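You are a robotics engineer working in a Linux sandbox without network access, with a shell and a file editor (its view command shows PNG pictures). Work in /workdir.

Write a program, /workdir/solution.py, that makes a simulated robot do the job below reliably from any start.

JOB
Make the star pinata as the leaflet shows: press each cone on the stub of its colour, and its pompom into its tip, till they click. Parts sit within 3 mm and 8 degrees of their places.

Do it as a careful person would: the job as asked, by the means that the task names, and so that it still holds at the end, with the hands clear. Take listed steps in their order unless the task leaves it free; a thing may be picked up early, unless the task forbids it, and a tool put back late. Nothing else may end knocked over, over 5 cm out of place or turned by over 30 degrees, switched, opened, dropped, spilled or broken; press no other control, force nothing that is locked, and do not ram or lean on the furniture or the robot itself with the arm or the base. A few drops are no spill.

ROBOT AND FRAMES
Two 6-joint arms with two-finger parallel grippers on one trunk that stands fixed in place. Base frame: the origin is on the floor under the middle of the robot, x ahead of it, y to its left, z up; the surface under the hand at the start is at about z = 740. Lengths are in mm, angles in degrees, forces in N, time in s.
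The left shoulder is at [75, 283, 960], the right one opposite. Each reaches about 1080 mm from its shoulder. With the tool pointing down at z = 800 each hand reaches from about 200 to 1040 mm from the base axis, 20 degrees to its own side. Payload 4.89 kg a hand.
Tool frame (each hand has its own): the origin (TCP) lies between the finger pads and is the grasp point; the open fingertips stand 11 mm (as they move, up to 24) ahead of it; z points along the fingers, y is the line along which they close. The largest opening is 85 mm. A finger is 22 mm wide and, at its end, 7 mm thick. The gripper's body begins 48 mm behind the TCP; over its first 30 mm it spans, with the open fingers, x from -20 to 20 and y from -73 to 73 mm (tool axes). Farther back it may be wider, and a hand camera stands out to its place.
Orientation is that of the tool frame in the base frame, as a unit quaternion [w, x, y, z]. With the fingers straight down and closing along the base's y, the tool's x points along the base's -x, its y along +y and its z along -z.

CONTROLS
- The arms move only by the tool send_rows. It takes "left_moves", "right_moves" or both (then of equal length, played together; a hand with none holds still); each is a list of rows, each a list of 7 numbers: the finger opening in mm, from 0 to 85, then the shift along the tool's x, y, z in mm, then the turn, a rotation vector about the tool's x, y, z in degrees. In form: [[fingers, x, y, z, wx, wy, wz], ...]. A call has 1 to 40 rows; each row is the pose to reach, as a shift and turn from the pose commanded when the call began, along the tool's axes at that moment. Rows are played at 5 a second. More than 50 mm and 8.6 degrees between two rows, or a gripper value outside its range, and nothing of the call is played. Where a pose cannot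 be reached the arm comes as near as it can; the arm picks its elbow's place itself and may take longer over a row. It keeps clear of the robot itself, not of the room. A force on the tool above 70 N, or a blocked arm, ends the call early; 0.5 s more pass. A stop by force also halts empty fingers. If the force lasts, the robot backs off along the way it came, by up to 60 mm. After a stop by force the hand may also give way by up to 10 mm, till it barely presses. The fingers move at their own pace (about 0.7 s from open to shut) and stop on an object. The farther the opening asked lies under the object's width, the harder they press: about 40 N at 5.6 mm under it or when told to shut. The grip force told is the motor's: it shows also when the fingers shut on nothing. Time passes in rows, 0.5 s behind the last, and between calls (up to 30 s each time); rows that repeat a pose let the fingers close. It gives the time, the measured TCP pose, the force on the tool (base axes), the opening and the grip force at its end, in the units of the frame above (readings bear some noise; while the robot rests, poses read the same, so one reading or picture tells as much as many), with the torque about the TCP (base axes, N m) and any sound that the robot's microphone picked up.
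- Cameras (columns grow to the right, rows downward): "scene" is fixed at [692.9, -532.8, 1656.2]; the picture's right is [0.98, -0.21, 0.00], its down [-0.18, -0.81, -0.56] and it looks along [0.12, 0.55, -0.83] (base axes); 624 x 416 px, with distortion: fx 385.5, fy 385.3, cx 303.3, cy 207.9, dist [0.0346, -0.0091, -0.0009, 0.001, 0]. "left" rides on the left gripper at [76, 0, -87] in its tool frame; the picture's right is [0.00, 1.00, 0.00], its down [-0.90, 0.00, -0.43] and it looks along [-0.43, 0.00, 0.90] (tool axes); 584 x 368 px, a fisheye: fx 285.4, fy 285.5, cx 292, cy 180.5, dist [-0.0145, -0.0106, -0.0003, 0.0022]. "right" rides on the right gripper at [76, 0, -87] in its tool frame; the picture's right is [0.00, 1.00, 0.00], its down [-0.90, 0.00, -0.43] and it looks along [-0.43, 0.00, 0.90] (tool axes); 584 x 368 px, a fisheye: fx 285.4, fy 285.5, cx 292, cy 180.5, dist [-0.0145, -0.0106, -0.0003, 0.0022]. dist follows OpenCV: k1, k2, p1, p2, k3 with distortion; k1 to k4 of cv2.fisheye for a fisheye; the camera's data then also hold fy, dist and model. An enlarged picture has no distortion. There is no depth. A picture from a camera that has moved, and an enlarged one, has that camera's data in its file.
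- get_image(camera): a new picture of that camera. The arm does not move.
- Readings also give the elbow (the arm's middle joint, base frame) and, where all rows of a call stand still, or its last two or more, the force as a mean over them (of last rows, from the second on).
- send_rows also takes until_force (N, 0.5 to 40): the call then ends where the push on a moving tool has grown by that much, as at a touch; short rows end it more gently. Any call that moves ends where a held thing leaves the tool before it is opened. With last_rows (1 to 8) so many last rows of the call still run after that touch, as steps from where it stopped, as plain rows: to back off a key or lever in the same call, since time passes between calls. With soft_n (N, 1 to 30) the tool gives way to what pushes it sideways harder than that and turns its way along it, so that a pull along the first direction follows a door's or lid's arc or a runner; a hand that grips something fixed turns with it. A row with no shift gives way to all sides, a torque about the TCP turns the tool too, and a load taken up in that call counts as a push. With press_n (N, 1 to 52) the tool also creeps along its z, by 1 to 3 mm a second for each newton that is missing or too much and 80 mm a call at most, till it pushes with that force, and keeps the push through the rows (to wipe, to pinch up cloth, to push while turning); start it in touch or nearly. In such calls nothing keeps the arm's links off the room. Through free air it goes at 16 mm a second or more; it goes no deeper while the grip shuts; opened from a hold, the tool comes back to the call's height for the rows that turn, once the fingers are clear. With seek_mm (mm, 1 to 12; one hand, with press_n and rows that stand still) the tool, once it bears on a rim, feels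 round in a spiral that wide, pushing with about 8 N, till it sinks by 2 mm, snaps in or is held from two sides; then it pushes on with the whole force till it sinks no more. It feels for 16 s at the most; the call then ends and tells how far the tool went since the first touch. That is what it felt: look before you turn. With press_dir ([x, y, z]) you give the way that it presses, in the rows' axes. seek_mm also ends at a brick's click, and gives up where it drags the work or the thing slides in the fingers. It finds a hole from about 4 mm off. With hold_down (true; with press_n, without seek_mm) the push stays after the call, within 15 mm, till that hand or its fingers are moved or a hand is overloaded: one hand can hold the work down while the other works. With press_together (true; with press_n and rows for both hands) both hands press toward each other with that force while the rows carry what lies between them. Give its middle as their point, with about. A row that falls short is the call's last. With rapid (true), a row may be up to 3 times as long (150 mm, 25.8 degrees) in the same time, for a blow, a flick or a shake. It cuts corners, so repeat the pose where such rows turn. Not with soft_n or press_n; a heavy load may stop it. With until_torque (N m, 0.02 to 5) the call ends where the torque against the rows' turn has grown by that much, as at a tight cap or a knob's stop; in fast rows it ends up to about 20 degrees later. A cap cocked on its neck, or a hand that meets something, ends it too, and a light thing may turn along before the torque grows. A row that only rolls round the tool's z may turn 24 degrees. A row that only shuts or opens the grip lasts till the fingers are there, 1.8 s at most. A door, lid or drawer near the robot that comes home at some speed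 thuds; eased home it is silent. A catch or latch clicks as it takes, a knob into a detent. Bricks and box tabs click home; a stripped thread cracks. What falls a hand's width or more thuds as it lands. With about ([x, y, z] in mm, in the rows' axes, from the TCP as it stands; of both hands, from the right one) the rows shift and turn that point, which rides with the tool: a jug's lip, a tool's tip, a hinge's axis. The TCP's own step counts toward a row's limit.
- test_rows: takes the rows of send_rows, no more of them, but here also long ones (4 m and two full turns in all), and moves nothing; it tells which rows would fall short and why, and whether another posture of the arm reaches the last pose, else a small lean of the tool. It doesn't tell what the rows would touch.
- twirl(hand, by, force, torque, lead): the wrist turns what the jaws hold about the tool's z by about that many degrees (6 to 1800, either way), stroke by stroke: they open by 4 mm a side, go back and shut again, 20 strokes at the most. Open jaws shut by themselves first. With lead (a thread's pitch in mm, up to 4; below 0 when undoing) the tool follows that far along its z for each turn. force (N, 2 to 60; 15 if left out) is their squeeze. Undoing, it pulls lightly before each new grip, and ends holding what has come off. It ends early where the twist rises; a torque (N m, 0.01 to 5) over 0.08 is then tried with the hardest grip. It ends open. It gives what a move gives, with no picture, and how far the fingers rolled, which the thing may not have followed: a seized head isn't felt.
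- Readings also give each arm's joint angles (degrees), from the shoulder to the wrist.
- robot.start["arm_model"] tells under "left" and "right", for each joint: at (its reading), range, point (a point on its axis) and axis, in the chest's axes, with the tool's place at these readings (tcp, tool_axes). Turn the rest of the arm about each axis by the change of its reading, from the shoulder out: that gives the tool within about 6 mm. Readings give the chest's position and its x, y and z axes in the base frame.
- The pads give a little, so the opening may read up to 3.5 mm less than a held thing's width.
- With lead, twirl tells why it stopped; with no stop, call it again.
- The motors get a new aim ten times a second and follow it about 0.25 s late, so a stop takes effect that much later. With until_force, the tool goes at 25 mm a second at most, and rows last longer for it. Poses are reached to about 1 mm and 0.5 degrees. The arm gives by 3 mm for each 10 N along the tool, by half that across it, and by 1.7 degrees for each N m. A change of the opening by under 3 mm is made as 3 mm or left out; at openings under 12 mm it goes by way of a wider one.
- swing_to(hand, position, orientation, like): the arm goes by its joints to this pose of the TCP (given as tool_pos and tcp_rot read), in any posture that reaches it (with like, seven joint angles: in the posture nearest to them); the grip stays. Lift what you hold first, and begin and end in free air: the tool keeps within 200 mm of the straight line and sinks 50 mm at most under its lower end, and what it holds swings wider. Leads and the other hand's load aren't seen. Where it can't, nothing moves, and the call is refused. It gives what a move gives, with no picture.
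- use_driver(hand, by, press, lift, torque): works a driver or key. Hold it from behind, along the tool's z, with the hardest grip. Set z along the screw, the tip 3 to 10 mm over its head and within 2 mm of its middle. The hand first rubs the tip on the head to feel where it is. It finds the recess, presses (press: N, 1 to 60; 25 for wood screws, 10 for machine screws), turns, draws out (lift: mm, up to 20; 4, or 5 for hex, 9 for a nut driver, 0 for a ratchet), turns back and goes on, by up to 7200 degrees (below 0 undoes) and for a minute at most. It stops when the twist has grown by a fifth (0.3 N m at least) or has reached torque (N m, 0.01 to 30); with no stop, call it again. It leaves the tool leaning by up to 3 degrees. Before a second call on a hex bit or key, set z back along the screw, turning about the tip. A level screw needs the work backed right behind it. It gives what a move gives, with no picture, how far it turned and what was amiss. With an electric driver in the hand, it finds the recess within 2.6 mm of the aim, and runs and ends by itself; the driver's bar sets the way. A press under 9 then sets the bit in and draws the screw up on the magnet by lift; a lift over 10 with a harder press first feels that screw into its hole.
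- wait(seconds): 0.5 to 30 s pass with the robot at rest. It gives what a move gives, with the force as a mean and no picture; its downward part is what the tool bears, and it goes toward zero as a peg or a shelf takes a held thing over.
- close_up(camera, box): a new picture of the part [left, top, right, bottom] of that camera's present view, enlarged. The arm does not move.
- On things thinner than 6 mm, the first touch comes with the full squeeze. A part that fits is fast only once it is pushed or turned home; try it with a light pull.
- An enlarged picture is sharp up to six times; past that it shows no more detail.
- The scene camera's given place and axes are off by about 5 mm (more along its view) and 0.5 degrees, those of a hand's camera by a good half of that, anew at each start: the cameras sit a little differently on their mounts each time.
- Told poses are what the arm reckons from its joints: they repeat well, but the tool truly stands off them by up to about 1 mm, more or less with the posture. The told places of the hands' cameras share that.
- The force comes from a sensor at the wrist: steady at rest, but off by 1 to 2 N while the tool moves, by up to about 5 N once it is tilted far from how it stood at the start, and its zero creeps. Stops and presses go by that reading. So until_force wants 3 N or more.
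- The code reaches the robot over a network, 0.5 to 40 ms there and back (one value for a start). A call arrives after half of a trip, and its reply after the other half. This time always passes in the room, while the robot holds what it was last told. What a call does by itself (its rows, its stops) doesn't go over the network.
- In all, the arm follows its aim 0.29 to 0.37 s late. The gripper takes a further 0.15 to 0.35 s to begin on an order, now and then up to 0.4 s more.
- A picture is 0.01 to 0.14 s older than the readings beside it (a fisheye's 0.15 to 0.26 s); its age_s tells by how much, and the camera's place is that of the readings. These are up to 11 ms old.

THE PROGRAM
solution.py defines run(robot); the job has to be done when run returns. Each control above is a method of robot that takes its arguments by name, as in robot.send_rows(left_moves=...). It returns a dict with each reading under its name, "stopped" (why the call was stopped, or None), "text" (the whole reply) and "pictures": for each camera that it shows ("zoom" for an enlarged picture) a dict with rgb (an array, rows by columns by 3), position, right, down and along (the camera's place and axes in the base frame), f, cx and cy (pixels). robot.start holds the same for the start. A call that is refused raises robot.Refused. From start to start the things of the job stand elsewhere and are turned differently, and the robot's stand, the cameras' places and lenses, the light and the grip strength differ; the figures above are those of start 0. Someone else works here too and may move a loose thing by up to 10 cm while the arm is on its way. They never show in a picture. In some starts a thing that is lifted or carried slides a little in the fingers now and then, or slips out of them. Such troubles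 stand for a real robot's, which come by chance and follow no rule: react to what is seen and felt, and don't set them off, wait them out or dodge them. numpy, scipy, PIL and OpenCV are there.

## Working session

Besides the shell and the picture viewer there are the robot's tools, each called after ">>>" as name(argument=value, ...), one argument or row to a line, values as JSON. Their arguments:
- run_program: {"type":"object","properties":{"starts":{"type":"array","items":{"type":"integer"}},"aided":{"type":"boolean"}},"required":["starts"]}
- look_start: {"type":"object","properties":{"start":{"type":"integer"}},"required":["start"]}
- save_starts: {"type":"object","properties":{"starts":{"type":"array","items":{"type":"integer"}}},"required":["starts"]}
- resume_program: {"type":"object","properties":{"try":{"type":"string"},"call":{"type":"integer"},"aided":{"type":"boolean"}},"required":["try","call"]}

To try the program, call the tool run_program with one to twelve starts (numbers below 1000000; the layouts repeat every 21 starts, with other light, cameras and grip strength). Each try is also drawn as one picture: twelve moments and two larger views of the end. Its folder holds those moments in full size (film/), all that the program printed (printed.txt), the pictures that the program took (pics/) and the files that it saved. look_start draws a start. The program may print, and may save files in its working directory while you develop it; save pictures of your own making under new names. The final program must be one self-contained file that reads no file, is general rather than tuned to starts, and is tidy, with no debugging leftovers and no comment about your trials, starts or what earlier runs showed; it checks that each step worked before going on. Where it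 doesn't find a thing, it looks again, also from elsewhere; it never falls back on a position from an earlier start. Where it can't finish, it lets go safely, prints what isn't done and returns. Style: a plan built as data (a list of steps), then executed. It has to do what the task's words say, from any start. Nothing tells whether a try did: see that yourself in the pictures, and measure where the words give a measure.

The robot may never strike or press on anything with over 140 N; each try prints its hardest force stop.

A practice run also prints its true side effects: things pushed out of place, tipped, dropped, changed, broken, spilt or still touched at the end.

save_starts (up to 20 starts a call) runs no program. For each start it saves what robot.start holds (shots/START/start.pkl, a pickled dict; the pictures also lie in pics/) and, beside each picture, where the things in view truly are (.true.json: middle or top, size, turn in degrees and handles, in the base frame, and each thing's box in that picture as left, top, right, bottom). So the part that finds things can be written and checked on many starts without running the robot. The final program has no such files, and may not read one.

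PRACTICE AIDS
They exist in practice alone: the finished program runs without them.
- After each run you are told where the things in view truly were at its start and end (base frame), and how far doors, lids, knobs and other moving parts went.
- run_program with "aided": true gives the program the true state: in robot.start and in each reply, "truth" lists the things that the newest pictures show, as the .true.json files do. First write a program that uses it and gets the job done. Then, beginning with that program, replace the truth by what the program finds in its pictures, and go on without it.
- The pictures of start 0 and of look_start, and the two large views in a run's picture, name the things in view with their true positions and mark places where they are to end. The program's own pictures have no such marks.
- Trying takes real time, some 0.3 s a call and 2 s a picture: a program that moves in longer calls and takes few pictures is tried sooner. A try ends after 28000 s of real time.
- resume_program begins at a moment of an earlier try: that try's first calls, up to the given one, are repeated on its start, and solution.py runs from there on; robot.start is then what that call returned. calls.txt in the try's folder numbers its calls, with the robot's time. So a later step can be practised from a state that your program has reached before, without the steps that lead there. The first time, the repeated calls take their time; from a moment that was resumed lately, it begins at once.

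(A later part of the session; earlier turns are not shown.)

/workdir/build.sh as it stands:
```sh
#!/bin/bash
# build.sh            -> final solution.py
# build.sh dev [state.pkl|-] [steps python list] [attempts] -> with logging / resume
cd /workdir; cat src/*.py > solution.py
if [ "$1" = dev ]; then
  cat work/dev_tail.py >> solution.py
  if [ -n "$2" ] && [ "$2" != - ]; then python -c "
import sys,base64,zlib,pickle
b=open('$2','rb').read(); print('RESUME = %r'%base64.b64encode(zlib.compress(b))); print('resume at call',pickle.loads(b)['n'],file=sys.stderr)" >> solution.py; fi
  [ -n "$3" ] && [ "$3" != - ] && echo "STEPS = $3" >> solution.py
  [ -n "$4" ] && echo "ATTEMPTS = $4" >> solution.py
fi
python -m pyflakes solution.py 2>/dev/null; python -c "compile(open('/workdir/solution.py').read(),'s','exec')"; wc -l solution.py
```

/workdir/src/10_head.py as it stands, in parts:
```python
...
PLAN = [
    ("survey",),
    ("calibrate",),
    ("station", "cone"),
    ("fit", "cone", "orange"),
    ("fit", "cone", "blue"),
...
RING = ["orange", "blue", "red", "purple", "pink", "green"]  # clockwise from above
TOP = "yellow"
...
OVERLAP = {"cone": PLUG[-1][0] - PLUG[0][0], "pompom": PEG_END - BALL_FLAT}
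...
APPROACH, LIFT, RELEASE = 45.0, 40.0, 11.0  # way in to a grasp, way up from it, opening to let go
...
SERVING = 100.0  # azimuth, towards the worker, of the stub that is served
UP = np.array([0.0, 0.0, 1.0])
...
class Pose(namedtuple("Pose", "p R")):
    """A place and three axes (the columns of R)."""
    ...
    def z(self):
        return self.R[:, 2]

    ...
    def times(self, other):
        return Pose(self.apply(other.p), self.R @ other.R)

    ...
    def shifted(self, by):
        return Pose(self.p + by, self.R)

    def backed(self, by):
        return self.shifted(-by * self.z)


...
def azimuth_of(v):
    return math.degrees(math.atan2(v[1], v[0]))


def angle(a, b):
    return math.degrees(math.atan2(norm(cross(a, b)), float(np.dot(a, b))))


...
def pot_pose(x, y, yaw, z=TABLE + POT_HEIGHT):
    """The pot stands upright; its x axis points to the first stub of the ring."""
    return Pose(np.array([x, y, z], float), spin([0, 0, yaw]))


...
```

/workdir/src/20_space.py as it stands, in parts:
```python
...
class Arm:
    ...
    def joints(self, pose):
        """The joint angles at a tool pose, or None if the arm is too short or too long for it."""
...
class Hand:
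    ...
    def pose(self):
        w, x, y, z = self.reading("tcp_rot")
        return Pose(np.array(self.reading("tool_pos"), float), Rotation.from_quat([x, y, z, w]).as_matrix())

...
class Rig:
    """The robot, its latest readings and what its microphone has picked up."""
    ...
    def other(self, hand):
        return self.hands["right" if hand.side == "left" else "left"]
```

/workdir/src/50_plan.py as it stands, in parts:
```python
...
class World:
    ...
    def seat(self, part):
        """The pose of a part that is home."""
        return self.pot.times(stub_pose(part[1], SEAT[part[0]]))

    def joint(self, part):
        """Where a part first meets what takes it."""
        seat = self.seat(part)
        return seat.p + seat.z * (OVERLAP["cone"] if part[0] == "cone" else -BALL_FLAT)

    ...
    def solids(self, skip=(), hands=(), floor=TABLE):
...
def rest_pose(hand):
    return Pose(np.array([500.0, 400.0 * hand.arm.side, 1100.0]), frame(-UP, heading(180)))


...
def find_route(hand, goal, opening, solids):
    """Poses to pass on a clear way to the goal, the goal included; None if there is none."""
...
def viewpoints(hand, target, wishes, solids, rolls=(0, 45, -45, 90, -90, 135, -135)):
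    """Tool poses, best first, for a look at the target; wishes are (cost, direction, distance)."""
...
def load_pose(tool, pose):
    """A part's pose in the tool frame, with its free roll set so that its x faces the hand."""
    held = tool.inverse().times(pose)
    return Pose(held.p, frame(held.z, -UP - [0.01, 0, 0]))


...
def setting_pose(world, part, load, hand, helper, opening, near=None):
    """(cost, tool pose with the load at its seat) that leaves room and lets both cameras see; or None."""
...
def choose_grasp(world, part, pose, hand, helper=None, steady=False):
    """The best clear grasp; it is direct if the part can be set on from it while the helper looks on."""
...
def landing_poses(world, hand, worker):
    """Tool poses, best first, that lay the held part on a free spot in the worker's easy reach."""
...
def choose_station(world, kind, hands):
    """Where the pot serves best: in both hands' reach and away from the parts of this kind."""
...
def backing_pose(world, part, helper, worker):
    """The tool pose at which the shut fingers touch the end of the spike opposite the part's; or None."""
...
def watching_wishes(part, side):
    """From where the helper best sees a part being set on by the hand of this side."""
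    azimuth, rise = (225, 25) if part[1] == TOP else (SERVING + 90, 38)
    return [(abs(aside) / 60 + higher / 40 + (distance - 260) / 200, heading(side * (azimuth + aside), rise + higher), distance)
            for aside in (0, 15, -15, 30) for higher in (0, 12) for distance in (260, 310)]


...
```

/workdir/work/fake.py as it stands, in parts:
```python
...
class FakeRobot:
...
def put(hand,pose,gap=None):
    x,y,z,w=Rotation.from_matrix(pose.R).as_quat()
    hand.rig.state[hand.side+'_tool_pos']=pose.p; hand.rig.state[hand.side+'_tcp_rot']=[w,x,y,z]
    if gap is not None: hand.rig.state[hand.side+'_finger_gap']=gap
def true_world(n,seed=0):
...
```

```bash
cd /workdir; cat work/t10.py; cat work/fake.py; cat work/lib.py; cat work/sub.py
```

```text
exec(open('/workdir/work/fake.py').read())
def observer_wishes(side,top):
    return [(abs(d)/60+abs(r-r0)/40+abs(dist-260)/200,heading(side*(az+d),r),dist) for az,r0 in ([(225,25)] if top else [(SERVING+90,38)]) for d in (0,15,-15,30) for r in (r0,r0+12) for dist in (260,310)]
for n in map(int,sys.argv[1:]):
    rig=Rig(FakeRobot(n)); W=true_world(n); H=rig.hands
    for h in H.values(): put(h,rest_pose(h),60)
    print('== start',n,W.pot.p[:2],'leaflet',W.leaflet is not None)
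    for step in PLAN:
        t0=time.time()
        if step[0]=='station':
            spot=choose_station(W,step[1],H.values()); print('  station',spot)
            W.pot=Pose(spot,W.pot.R)
        if step[0]!='fit': continue
        part=step[1:]; pose=W.loose[part]
        w=H['left'] if pose.p[1]>W.pot.p[1] else H['right']; h=rig.other(w); side=w.arm.side
        put(w,rest_pose(w),57)
        if part[1]!=TOP: W.pot=pot_pose(*W.pot.p[:2],side*SERVING+60*RING.index(part[1]))
        if part[0]=='pompom' and part[1]!=TOP: put(h,pot_grip(W,side*HOLDING)[0],40)
        else: put(h,next(viewpoints(h,W.joint(part),observer_wishes(side,part[1]==TOP),W.solids(hands=[w]),rolls=(0,45,-45))),60)
        g=choose_grasp(W,part,pose,w,h)
        msg=''
        if g:
            L=load_pose(g.tool,pose); 
            msg='cost %.1f %s lean %.0f flip %+.1f tilt %.0f at %s open %.0f'%(g.cost,'direct' if g.direct else 'SHIFT',angle(-L.z,UP),L.z[0],angle(g.tool.z,-UP),L.p,g.opening)
            r=find_route(w,g.tool.backed(APPROACH),g.opening,W.solids(hands=[h])); msg+=' route %s'%(len(r) if r else None)
            put(w,g.tool.shifted(LIFT*UP),g.width); w.load=(part,L); del W.loose[part]
            if g.direct:
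                c,tool=setting_pose(W,part,L,w,h,g.width+RELEASE); seat=W.seat(part)
                r=find_route(w,tool.shifted(seat.z*(OVERLAP[part[0]]+14)),g.width,W.solids(hands=[h]))
                msg+=' set %.1f turn %.0f route %s'%(c,azimuth_of(seat.R.T@tool.times(L).R[:,0]),len(r) if r else None)
            else:
                tool=next(landing_poses(W,w,w),None); msg+=' landing %s'%(None if tool is None else (tool.times(L).p,round(angle(tool.times(L).z,UP))),)
            w.load=None
        else: del W.loose[part]; msg='NO GRASP'
        print('  ',part[0][:3],part[1][:3],pose.p.round(),round(angle(pose.z,UP)),msg,'%.1fs'%(time.time()-t0))
        W.fitted.append(part)
exec(open('/workdir/work/lib.py').read())
class FakeRobot:
    Refused=RuntimeError
    def __init__(s,n): s.start=pickle.load(open(f'/workdir/shots/{n}/start.pkl','rb'))
def put(hand,pose,gap=None):
    x,y,z,w=Rotation.from_matrix(pose.R).as_quat()
    hand.rig.state[hand.side+'_tool_pos']=pose.p; hand.rig.state[hand.side+'_tcp_rot']=[w,x,y,z]
    if gap is not None: hand.rig.state[hand.side+'_finger_gap']=gap
def true_world(n,seed=0):
    import os
    T=truth(n); W=World(); rng=np.random.default_rng(seed*100+n)
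    t=T['papered pinata pot']; W.pot=pot_pose(*t['centre'][:2],t['yaw']+120)
    cache=f'/workdir/work/d/w{n}.pkl'
    if not os.path.exists(cache):
        vs=start_views(n); b={}
        for k in BOARDS:
            near=np.median([T[c+' '+k]['centre'] for c in COLOURS],axis=0); b[k]=tuple(find_board(vs,k,near))
        lf=find_leaflet(vs)
        pickle.dump((b,None if lf is None else (tuple(lf[0]),lf[1]),find_table(vs)),open(cache,'wb'))
    b,lf,W.table=pickle.load(open(cache,'rb'))
    for k in BOARDS:
        t=T.get(k+' board'); W.boards[k]=Pose(np.array([*t['centre'][:2],740+BOARDS[k][1]]),spin([0,0,t['yaw']])) if t else Pose(*b[k])
    W.leaflet=None if lf is None or lf[0][0][0]<1100 else (Pose(*lf[0]),lf[1])
    for c in COLOURS:
        t=T[c+' cone']; a=heading(t['yaw']-90,90-t['tilt']); W.loose['cone',c]=Pose(np.array(t['centre'])-45.9*a,frame(a))
        t=T[c+' pompom']; S=Solids(-1e9); S.boxes=W.solids().boxes[1:2]
        best=None
        for k in range(200):
            a=heading(rng.uniform(0,360),90-t['tilt']); P=Pose(np.array(t['centre'])+7*a,frame(a))
            if t['tilt']: P.p[2]=753.5
            cl=S.clearance(placed(part_balls('pompom'),P))
            if t['tilt']>80: cl=-abs(S.distance((P.p-a*26)[None])[0]-2)
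            if best is None or cl>best[0]: best=(cl,P)
            if cl>-0.3 or t['tilt']==0: break
        W.loose['pompom',c]=best[1]
    return W
import pickle,sys,time,glob
_src=''.join(open(f).read() for f in sorted(glob.glob('/workdir/src/*.py')))
exec(compile(_src,'solution','exec'))
D=pickle.load(open('/workdir/runs/011_start0/data.pkl','rb'))
ERR={'left':np.zeros(6),'right':np.zeros(6)}
def mk(s):
    v=View(s['pic'],s['side'],ERR[s['side']])
    for side,(pose,gap) in s['poses'].items():
        v.hide(Pose(*pose),finger_boxes(gap)+BODY_BOXES[:1 if side==s['side'] else 4],s['target'])
    return v
def draw(v,bodies,col=(255,255,255)):
    im=(v.rgb[...,::-1]*255).astype(np.uint8).copy()
    im[v.hidden>0]//=2
    for pts in bodies:
        h=cv2.convexHull(np.clip(v.project(pts),-1e4,1e4).astype(np.float32))
        cv2.polylines(im,[np.round(h*8).astype(np.int32)],True,col,1,cv2.LINE_AA,3)
    return im
def sheet(ims,cols,name='/workdir/work/t.png',size=None):
    if size: ims=[cv2.resize(i,(size,size),interpolation=cv2.INTER_AREA) for i in ims]
    ims=list(ims)
    while len(ims)%cols: ims.append(np.zeros_like(ims[0]))
    cv2.imwrite(name,np.vstack([np.hstack(ims[i:i+cols]) for i in range(0,len(ims),cols)]))
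np.set_printoptions(precision=2,suppress=True,linewidth=170)
import json
def truth(s):
    T={}
    for c in ['scene','left','right']:
        for t in json.load(open(f'/workdir/shots/{s}/pics/000_{c}.true.json'))['things']: T[t['name']]=t
    return T
def start_views(s):
    st=pickle.load(open(f'/workdir/shots/{s}/start.pkl','rb')); out=[]
    for side in ('left','right'):
        p=st['pictures'][side]; f=330.; W,H=1100,700; c=(W/2,H/2-60)
        K=np.array([[p['f'],0,p['cx']],[0,p['fy'],p['cy']],[0,0,1]])
        # a virtual camera that looks 15 degrees further ahead
        Rv=spin([-14,0,0]); cam=camera_pose(p); 
        m1,m2=cv2.fisheye.initUndistortRectifyMap(K,np.array(p['dist'],float),Rv.T,np.array([[f,0,c[0]],[0,f,c[1]],[0,0,1]]),(W,H),cv2.CV_32FC1)
        R=cam.R@Rv
        v=View(dict(rgb=cv2.remap(p['rgb'],m1,m2,cv2.INTER_CUBIC),position=p['position'],right=R[:,0],down=R[:,1],along=R[:,2],f=f,cx=c[0],cy=c[1]),side,np.zeros(6))
        v.hidden[cv2.remap(np.ones(p['rgb'].shape[:2],np.uint8),m1,m2,cv2.INTER_NEAREST)==0]=1
        w,x,y,z=st[side+'_tcp_rot']
        v.hide(Pose(np.array(st[side+'_tool_pos']),Rotation.from_quat([x,y,z,w]).as_matrix()),finger_boxes(85)+BODY_BOXES[:1],None)
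        out.append(v)
    return out
def sub(path, old, new):
    path='/workdir/src/'+{'h':'10_head','s':'20_space','v':'30_view','f':'40_find','p':'50_plan','w':'60_work'}[path]+'.py'
    s=open(path).read(); assert s.count(old)==1,(path,old,s.count(old)); open(path,'w').write(s.replace(old,new))
```

View /workdir/start0/pics/000_scene.png

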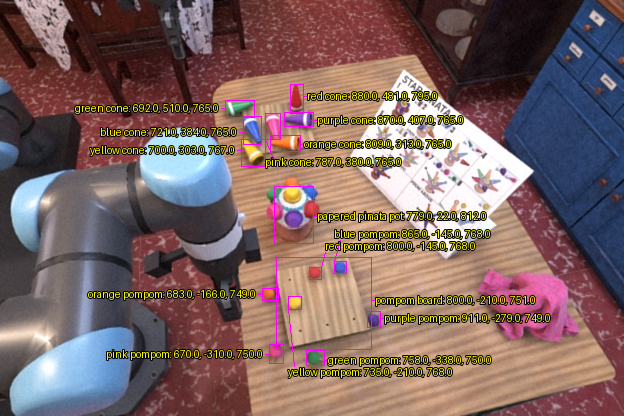

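```bash
cd /workdir; cat > work/t10.py <<'EOF'
exec(open('/workdir/work/fake.py').read())
for n in map(int,sys.argv[1:]):
    rig=Rig(FakeRobot(n)); W=true_world(n); H=rig.hands
    for h in H.values(): put(h,rest_pose(h),60)
    print('== start',n,W.pot.p[:2],'leaflet',W.leaflet is not None)
    for step in PLAN:
        t0=time.time()
        if step[0]=='station':
            spot=choose_station(W,step[1],H.values()); print('  station',spot)
            W.pot=Pose(spot,W.pot.R)
        if step[0]!='fit': continue
        part=step[1:]; pose=W.loose[part]
        w=H['left'] if pose.p[1]>W.pot.p[1] else H['right']; h=rig.other(w); side=w.arm.side
        put(w,rest_pose(w),57)
        if part[1]!=TOP: W.pot=pot_pose(*W.pot.p[:2],side*SERVING+60*RING.index(part[1]))
        put(h,next(viewpoints(h,W.joint(part),watching_wishes(part,side),W.solids(hands=[w]),rolls=(0,45,-45))),80)
        g=choose_grasp(W,part,pose,w,h)
        msg=''
        if g:
            L=load_pose(g.tool,pose); 
            msg='cost %.1f %s lean %.0f flip %+.1f tilt %.0f open %.0f'%(g.cost,'direct' if g.direct else 'SHIFT',angle(-L.z,UP),L.z[0],angle(g.tool.z,-UP),g.opening)
            r=find_route(w,g.tool.backed(APPROACH),g.opening,W.solids(hands=[h])); msg+=' route %s'%(len(r) if r else None)
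            put(w,g.tool.shifted(LIFT*UP),g.width); w.load=(part,L); del W.loose[part]
            if g.direct:
                c,tool=setting_pose(W,part,L,w,h,g.width+RELEASE); seat=W.seat(part)
                r=find_route(w,tool.shifted(seat.z*(OVERLAP[part[0]]+14)),g.width,W.solids(hands=[h]))
                msg+=' set %.1f turn %.0f route %s'%(c,azimuth_of(seat.R.T@tool.times(L).R[:,0]),len(r) if r else None)
                put(w,tool)
                if part[1]!=TOP:
                    b=backing_pose(W,part,h,w)
                    if b is None: msg+=' NOBACK'
                    else:
                        r=find_route(h,b.backed(8),0,W.solids(hands=[w])); msg+=' back route %s'%(len(r) if r else None)+' j %s'%h.arm.joints(b).round()
            else:
                tool=next(landing_poses(W,w,w),None); msg+=' landing %s'%(None if tool is None else (tool.times(L).p,round(angle(tool.times(L).z,UP))),)
            w.load=None
        else: del W.loose[part]; msg='NO GRASP'
        print('  ',part[0][:3],part[1][:3],pose.p.round(),round(angle(pose.z,UP)),msg,'%.1fs'%(time.time()-t0))
        W.fitted.append(part)
EOF
python work/t10.py 0 1 2 2>&1 | cut -c1-220
```

```text
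== start 0 [779.  22.] leaflet True
  station [750.  20. 830.]
   con ora [850. 295. 774.] 101 cost 0.9 direct lean 76 flip +1.0 tilt 25 open 58 route 1 set 0.6 turn 10 route 2 back route 3 j [  0.  50.  74. 104.  27.   0.] 0.8s
   con blu [711. 428. 774.] 101 cost 1.1 direct lean 76 flip +1.0 tilt 25 open 58 route 1 set 0.5 turn 10 route 2 back route 3 j [  0.  50.  74. 104.  27.   0.] 0.9s
   con gre [647. 504. 762.] 86 cost 1.6 direct lean 76 flip +1.0 tilt 10 open 58 route 1 set 0.6 turn 10 route 1 back route 3 j [  0.  50.  74. 104.  27.   0.] 1.7s
   con red [880. 481. 749.] 0 cost 1.8 direct lean 36 flip +0.6 tilt 36 open 58 route 2 set 0.7 turn 30 route 1 back route 2 j [-5. 48. 71. 90. 29.  0.] 2.4s
   con pur [911. 388. 774.] 101 cost 0.9 direct lean 76 flip +1.0 tilt 25 open 58 route 1 set 0.6 turn 10 route 1 back route 3 j [-5. 48. 71. 90. 29. -0.] 0.6s
   con pin [785. 425. 774.] 101 cost 1.5 direct lean 68 flip +0.9 tilt 33 open 58 route 1 set 0.2 turn 10 route 1 back route 2 j [-5. 48. 71. 90. 29.  0.] 1.5s
   con yel [717. 261. 761.] 83 cost 1.7 direct lean 76 flip +1.0 tilt 7 open 58 route 1 set 1.3 turn 90 route 2 1.5s
  station [740.  90. 830.]
   pom ora [ 679. -171.  754.] 66 cost 2.7 direct lean 53 flip -0.8 tilt 13 open 37 route 1 set 0.9 turn -50 route 1 back route 2 j [ 13.  47.  71.  77. 146. -30.] 3.7s
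   pom blu [ 865. -145.  775.] 0 cost 1.9 direct lean 28 flip -0.5 tilt 28 open 37 route 1 set 0.9 turn -0 route 1 back route 2 j [ 13.  47.  71.  77. 146. -30.] 3.8s
   pom red [ 800. -145.  775.] 0 cost 1.9 direct lean 28 flip -0.5 tilt 28 open 37 route 1 set 0.9 turn 0 route 2 back route 2 j [ 13.  47.  71.  77. 146. -30.] 4.0s
   pom pur [ 913. -285.  754.] 66 cost 3.7 direct lean 53 flip -0.6 tilt 13 open 37 route 1 set 0.8 turn -30 route 1 back route 2 j [ 15.  47.  68.  73. 145. -30.] 3.5s
   pom pin [ 675. -313.  754.] 66 cost 0.8 direct lean 66 flip -0.9 tilt 0 open 37 route 1 set 0.4 turn -10 route 2 back route 2 j [ 15.  47.  68.  73. 145. -30.] 0.7s
   pom gre [ 753. -342.  754.] 66 cost 0.9 direct lean 66 flip -0.9 tilt 0 open 37 route 1 set 0.6 turn -10 route 1 back route 2 j [ 15.  47.  68.  73. 145. -30.] 0.6s
   pom yel [ 735. -210.  775.] 0 cost 1.3 direct lean 14 flip -0.2 tilt 14 open 37 route 1 set 0.7 turn 70 route 2 2.1s
== start 1 [791.  21.] leaflet True
  station [750.  10. 830.]
   con ora [731. 239. 774.] 101 cost 1.0 direct lean 76 flip +1.0 tilt 25 open 58 route 1 set 0.6 turn 10 route 1 back route 3 j [ -1.  50.  74. 103.  27.   0.] 0.8s
   con blu [781. 309. 774.] 101 cost 2.6 direct lean 76 flip +1.0 tilt 32 open 58 route 1 set 0.5 turn 10 route 1 back route 3 j [ -1.  50.  74. 103.  27.   0.] 1.3s
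   con gre [698. 426. 774.] 101 cost 1.6 direct lean 68 flip +0.9 tilt 33 open 58 route 1 set 0.2 turn 10 route 1 back route 3 j [ -1.  50.  74. 103.  27.  -0.] 1.7s
   con red [881. 439. 777.] 109 cost 1.1 direct lean 76 flip +1.0 tilt 33 open 58 route 1 set 0.6 turn 10 route 2 back route 3 j [-6. 48. 71. 89. 29. -0.] 0.8s
   con pur [888. 322. 774.] 101 cost 1.0 direct lean 76 flip +1.0 tilt 25 open 58 route 1 set 0.6 turn 10 route 1 back route 3 j [-6. 48. 71. 89. 29. -0.] 0.7s
   con pin [852. 389. 774.] 101 cost 1.5 direct lean 68 flip +0.9 tilt 33 open 58 route 1 set 0.2 turn 10 route 1 back route 2 j [-6. 48. 71. 89. 29. -0.] 1.4s
   con yel [675. 338. 765.] 101 cost 2.0 direct lean 68 flip +0.9 tilt 33 open 58 route 1 set 1.2 turn 80 route 2 1.6s
  station [750.  60. 830.]
   pom ora [ 735. -195.  775.] 0 cost 1.9 direct lean 28 flip -0.5 tilt 28 open 37 route 1 set 0.9 turn -30 route 1 back route 2 j [ 11.  48.  69.  80. 148. -30.] 3.6s
   pom blu [ 865. -195.  775.] 0 cost 1.9 direct lean 28 flip -0.5 tilt 28 open 37 route 1 set 0.9 turn -30 route 1 back route 2 j [ 11.  48.  69.  80. 148. -30.] 3.5s
   pom red [ 893. -395.  754.] 66 cost 0.7 direct lean 66 flip -0.9 tilt 0 open 37 route 1 set 0.6 turn -10 route 1 back route 2 j [ 11.  48.  69.  80. 148. -30.] 0.5s
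   pom pur [ 683. -316.  754.] 66 cost 0.8 direct lean 66 flip -0.9 tilt 0 open 37 route 1 set 0.4 turn -10 route 2 back route 2 j [ 13.  48.  67.  75. 147. -30.] 0.6s
   pom pin [ 636. -193.  754.] 66 cost 0.8 direct lean 66 flip -0.9 tilt 0 open 37 route 1 set 0.6 turn -10 route 3 back route 2 j [ 13.  48.  67.  75. 147. -30.] 0.9s
   pom gre [ 729. -397.  754.] 66 cost 0.8 direct lean 66 flip -0.9 tilt 0 open 37 route 1 set 0.6 turn -10 route 2 back route 2 j [ 13.  48.  67.  75. 147. -30.] 0.7s
   pom yel [ 735. -260.  775.] 0 cost 1.3 direct lean 14 flip -0.2 tilt 14 open 37 route 1 set 0.7 turn 70 route 2 1.9s
== start 2 [795.  81.] leaflet False
  station [750. -50. 830.]
   con ora [939. 148. 765.] 101 cost 0.9 direct lean 76 flip +1.0 tilt 25 open 58 route 1 set 0.6 turn 10 route 2 back route 3 j [-5. 49. 74. 94. 29. -0.] 0.7s
   con blu [751. 393. 774.] 101 cost 1.0 direct lean 76 flip +1.0 tilt 25 open 58 route 1 set 0.6 turn 10 route 1 back route 3 j [-5. 49. 74. 94. 29. -0.] 0.6s
   con gre [729. 422. 779.] 111 cost 1.5 direct lean 60 flip +0.9 tilt 51 open 58 route 1 set 0.5 turn 10 route 1 back route 3 j [-5. 49. 74. 94. 29. -0.] 1.1s
   con red [979. 537. 764.] 100 cost 0.9 direct lean 76 flip +1.0 tilt 24 open 58 route 1 set 0.6 turn 10 route 1 back route 3 j [-10.  48.  69.  81.  32.   0.] 0.5s
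   con pur [814. 348. 774.] 101 cost 1.7 direct lean 76 flip -1.0 tilt 25 open 58 route 1 set 0.8 turn 10 route 1 back route 3 j [-10.  48.  69.  81.  32.  -0.] 0.9s
   con pin [804. 503. 761.] 83 cost 1.3 direct lean 60 flip +0.9 tilt 23 open 58 route 1 set 0.5 turn 10 route 1 back route 2 j [-10.  48.  69.  81.  32.   0.] 1.0s
   con yel [871. 219. 764.] 100 cost 1.9 direct lean 68 flip +0.9 tilt 32 open 58 route 1 set 1.3 turn 80 route 2 1.6s
  station [750.  50. 830.]
   pom ora [ 692. -220.  754.] 66 cost 4.7 SHIFT lean 66 flip +0.0 tilt 0 open 37 route 1 landing (array([ 860. , -460. ,  754.5]), 66) 3.4s
   pom blu [ 865. -195.  775.] 0 cost 1.9 direct lean 28 flip -0.5 tilt 28 open 37 route 1 set 0.9 turn -30 route 1 back route 2 j [ 10.  48.  69.  81. 148. -30.] 3.6s
   pom red [ 800. -195.  775.] 0 cost 1.9 direct lean 28 flip -0.5 tilt 28 open 37 route 1 set 0.9 turn -30 route 1 back route 2 j [ 10.  48.  69.  81. 148. -30.] 3.6s
   pom pur [ 908. -348.  754.] 66 cost 4.9 SHIFT lean 66 flip +0.0 tilt 0 open 37 route 1 landing (array([ 860. , -460. ,  754.5]), 66) 3.5s
   pom pin [ 820. -395.  754.] 66 cost 0.7 direct lean 66 flip -0.9 tilt 0 open 37 route 1 set 0.6 turn -10 route 1 back route 2 j [ 12.  48.  67.  76. 147. -30.] 0.6s
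   pom gre [ 760. -391.  754.] 66 cost 1.6 direct lean 66 flip -0.9 tilt 0 open 37 route 1 set 0.4 turn -10 route 1 back route 2 j [ 12.  48.  67.  76. 147. -30.] 1.3s
   pom yel [ 668. -385.  754.] 66 cost 1.1 direct lean 66 flip -0.9 tilt 0 open 37 route 1 set 1.0 turn 50 route 2 1.0s
```

```bash
cd /workdir; ./build.sh dev runs/013_start0/state_03.pkl "range(3,6)" 1
```

```text
2094 solution.py
resume at call 32
```

>>> resume_program(
  try="013_start0",
  call=32,
  aided=true,
)

```text
start 0: the program ran to its end; ended at 319 s after 153 calls; force stops 0; side effects: pinata cone green is still touched; picture: runs/024_start0/film.png
truly, at the start (base frame, mm): papered pinata pot middle [779.0, 22.0, 812.0], turned -39.0 degrees; yellow cone middle [700.0, 303.0, 767.0], turned -158.0 degrees; red cone middle [880.0, 481.0, 795.0], turned -92.0 degrees; blue cone middle [721.0, 384.0, 765.0], turned 13.0 degrees; orange cone middle [809.0, 313.0, 765.0], turned -113.0 degrees; green cone middle [692.0, 510.0, 765.0], turned 97.0 degrees; pink cone middle [787.0, 380.0, 765.0], turned 2.0 degrees; purple cone middle [870.0, 407.0, 765.0], turned -115.0 degrees; yellow pompom middle [735.0, -210.0, 768.0], turned -90.0 degrees; red pompom middle [800.0, -145.0, 768.0], turned -90.0 degrees; blue pompom middle [865.0, -145.0, 768.0], turned -90.0 degrees; orange pompom middle [683.0, -166.0, 749.0], turned 69.0 degrees; green pompom middle [758.0, -338.0, 750.0], turned -19.0 degrees; pink pompom middle [670.0, -310.0, 750.0], turned -125.0 degrees; purple pompom middle [911.0, -279.0, 749.0], turned 60.0 degrees; pompom board middle [800.0, -210.0, 751.0], turned -90.0 degrees
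truly, at the end (base frame, mm): papered pinata pot middle [757.0, 28.0, 812.0], turned -79.0 degrees; yellow cone middle [700.0, 303.0, 767.0], turned -158.0 degrees; red cone middle [880.0, 481.0, 795.0], turned -92.0 degrees; blue cone middle [846.0, -3.0, 874.0], turned 75.0 degrees; orange cone middle [828.0, 90.0, 874.0], turned 145.0 degrees; green cone middle [693.0, 139.0, 902.0], turned 140.0 degrees; pink cone middle [787.0, 380.0, 765.0], turned 1.0 degrees; purple cone middle [870.0, 407.0, 765.0], turned -115.0 degrees; yellow pompom middle [735.0, -210.0, 768.0], turned -90.0 degrees; red pompom middle [800.0, -145.0, 768.0], turned -90.0 degrees; blue pompom middle [865.0, -145.0, 768.0], turned -90.0 degrees; orange pompom middle [683.0, -166.0, 749.0], turned 69.0 degrees; green pompom middle [758.0, -338.0, 750.0], turned -19.0 degrees; pink pompom middle [670.0, -310.0, 750.0], turned -125.0 degrees; purple pompom middle [911.0, -279.0, 749.0], turned 60.0 degrees; pompom board middle [800.0, -210.0, 751.0], turned -90.0 degrees
L 2 rows  -> [695.8  71.1 865. ] F[-5.8  4.6  0.1] gap 41.1/8 of 39.6
    #170 t299 R 2 rows  -> [772.8 -61.6 872.7] F[  3.7 -13.8   8.9] gap 0.0/30 of 0.0
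    #171 t301 L 2 rows  -> [696.6  69.3 863.7] F[-0.4 -0.8 -3.9] gap 39.3/31 of 39.6 stopped in row 2 (left hand): the held thing left the tool; the commanded pose is now the measured one
    #171 t301 R 2 rows  -> [772.6 -60.  872.9] F[ 2.6 -1.1  1.6] gap 0.0/30 of 0.0 stopped in row 2 (left hand): the held thing left the tool; the commanded pose is now the measured one
    #172 t302 L 2 rows  -> [696.6  69.1 863.6] F[-2.1  1.8 -2.6] gap 39.3/31 of 39.6
    #172 t302 R 2 rows  -> [772.7 -60.  872.8] F[ 1.5 -3.2  3.3] gap 0.0/30 of 0.0
    #173 t303 L 2 rows  -> [696.6  68.8 863.5] F[-1.7  4.3  0. ] gap 39.3/31 of 39.6
    #173 t303 R 2 rows  -> [772.9 -59.8 872.9] F[ 2.5 -7.5  2.9] gap 0.0/30 of 0.0
    #174 t304 L 2 rows  -> [696.6  68.3 863.6] F[-4.4  7.5  0. ] gap 39.3/30 of 39.6
    #174 t304 R 2 rows  -> [773.  -59.8 872.9] F[  3.2 -10.3   4.8] gap 0.0/30 of 0.0
    #175 t306 L 5 rows  -> [695.1  77.9 867.4] F[ 0.1 -2.5 -5.3] gap 39.3/31 of 39.6
    #175 t306 R 5 rows  -> [774.8 -68.3 876.6] F[2.6 0.  0.4] gap 0.0/32 of 0.0
    #176 t307 R 2 rows  -> [ 781.7 -103.9  893.8] F[2.9 0.5 0.9] gap 0.0/32 of 0.0
  #177 t309 L 9 rows  -> [691.1 105.9 880.9] F[ 0.2 -1.9 -5.3] gap 39.3/30 of 39.6
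  watch (cone, green) left
    #178 t313 R 17 rows  -> [682.5   0.7 977.4] F[ 1.9 -0.2  0.1] gap 80.7/0 of 80.0
  #179 t315 L 3 rows  -> [693.  105.6 881. ] F[ 0.3 -2.4 -4.7] gap 39.3/30 of 39.6
  #180 t316 L 2 rows  -> [693.  105.7 881. ] F[ 0.4 -2.3 -5.1] gap 39.3/21 of 35.0
  #181 close_up left
  #182 close_up right
    like (0.53, None)
  = measure in seat frame [  4.2 -15.7  15.9] lean 16.8 moved [-10.2 -14.3  -3.3] 17.3 | green cone mid [731.8 131.8 881.8] az 84 tilt 69 [truth #182 [693. 136. 894.] tilt 68 yaw 122.0] | pot [755.3  28.4 830. ] yaw -78.7 [truth #182 [757.  28. 812.] tilt 0 yaw -79.0] (0.3s)
  #183 t319 L 7 rows  -> [702.8 111.1 886.5] F[-0.6 -2.2 -5.8] gap 39.3/21 of 35.0
  #184 close_up left
  #185 close_up right
    like (0.44, None)
  = measure in seat frame [  3.7 -13.3  18.2] lean 15.1 moved [ -9.  -15.5  -2.3] 14.9 | green cone mid [733.1 135.1 881.3] az 86 tilt 71 [truth #185 [693. 139. 902.] tilt 64 yaw 140.0] | pot [756.6  28.5 829.9] yaw -78.8 [truth #185 [757.  28. 812.] tilt 0 yaw -79.0] (0.3s)
fit cone green: the green cone lies badly in the fingers
LEFT [('fit', 'cone', 'green')]
```

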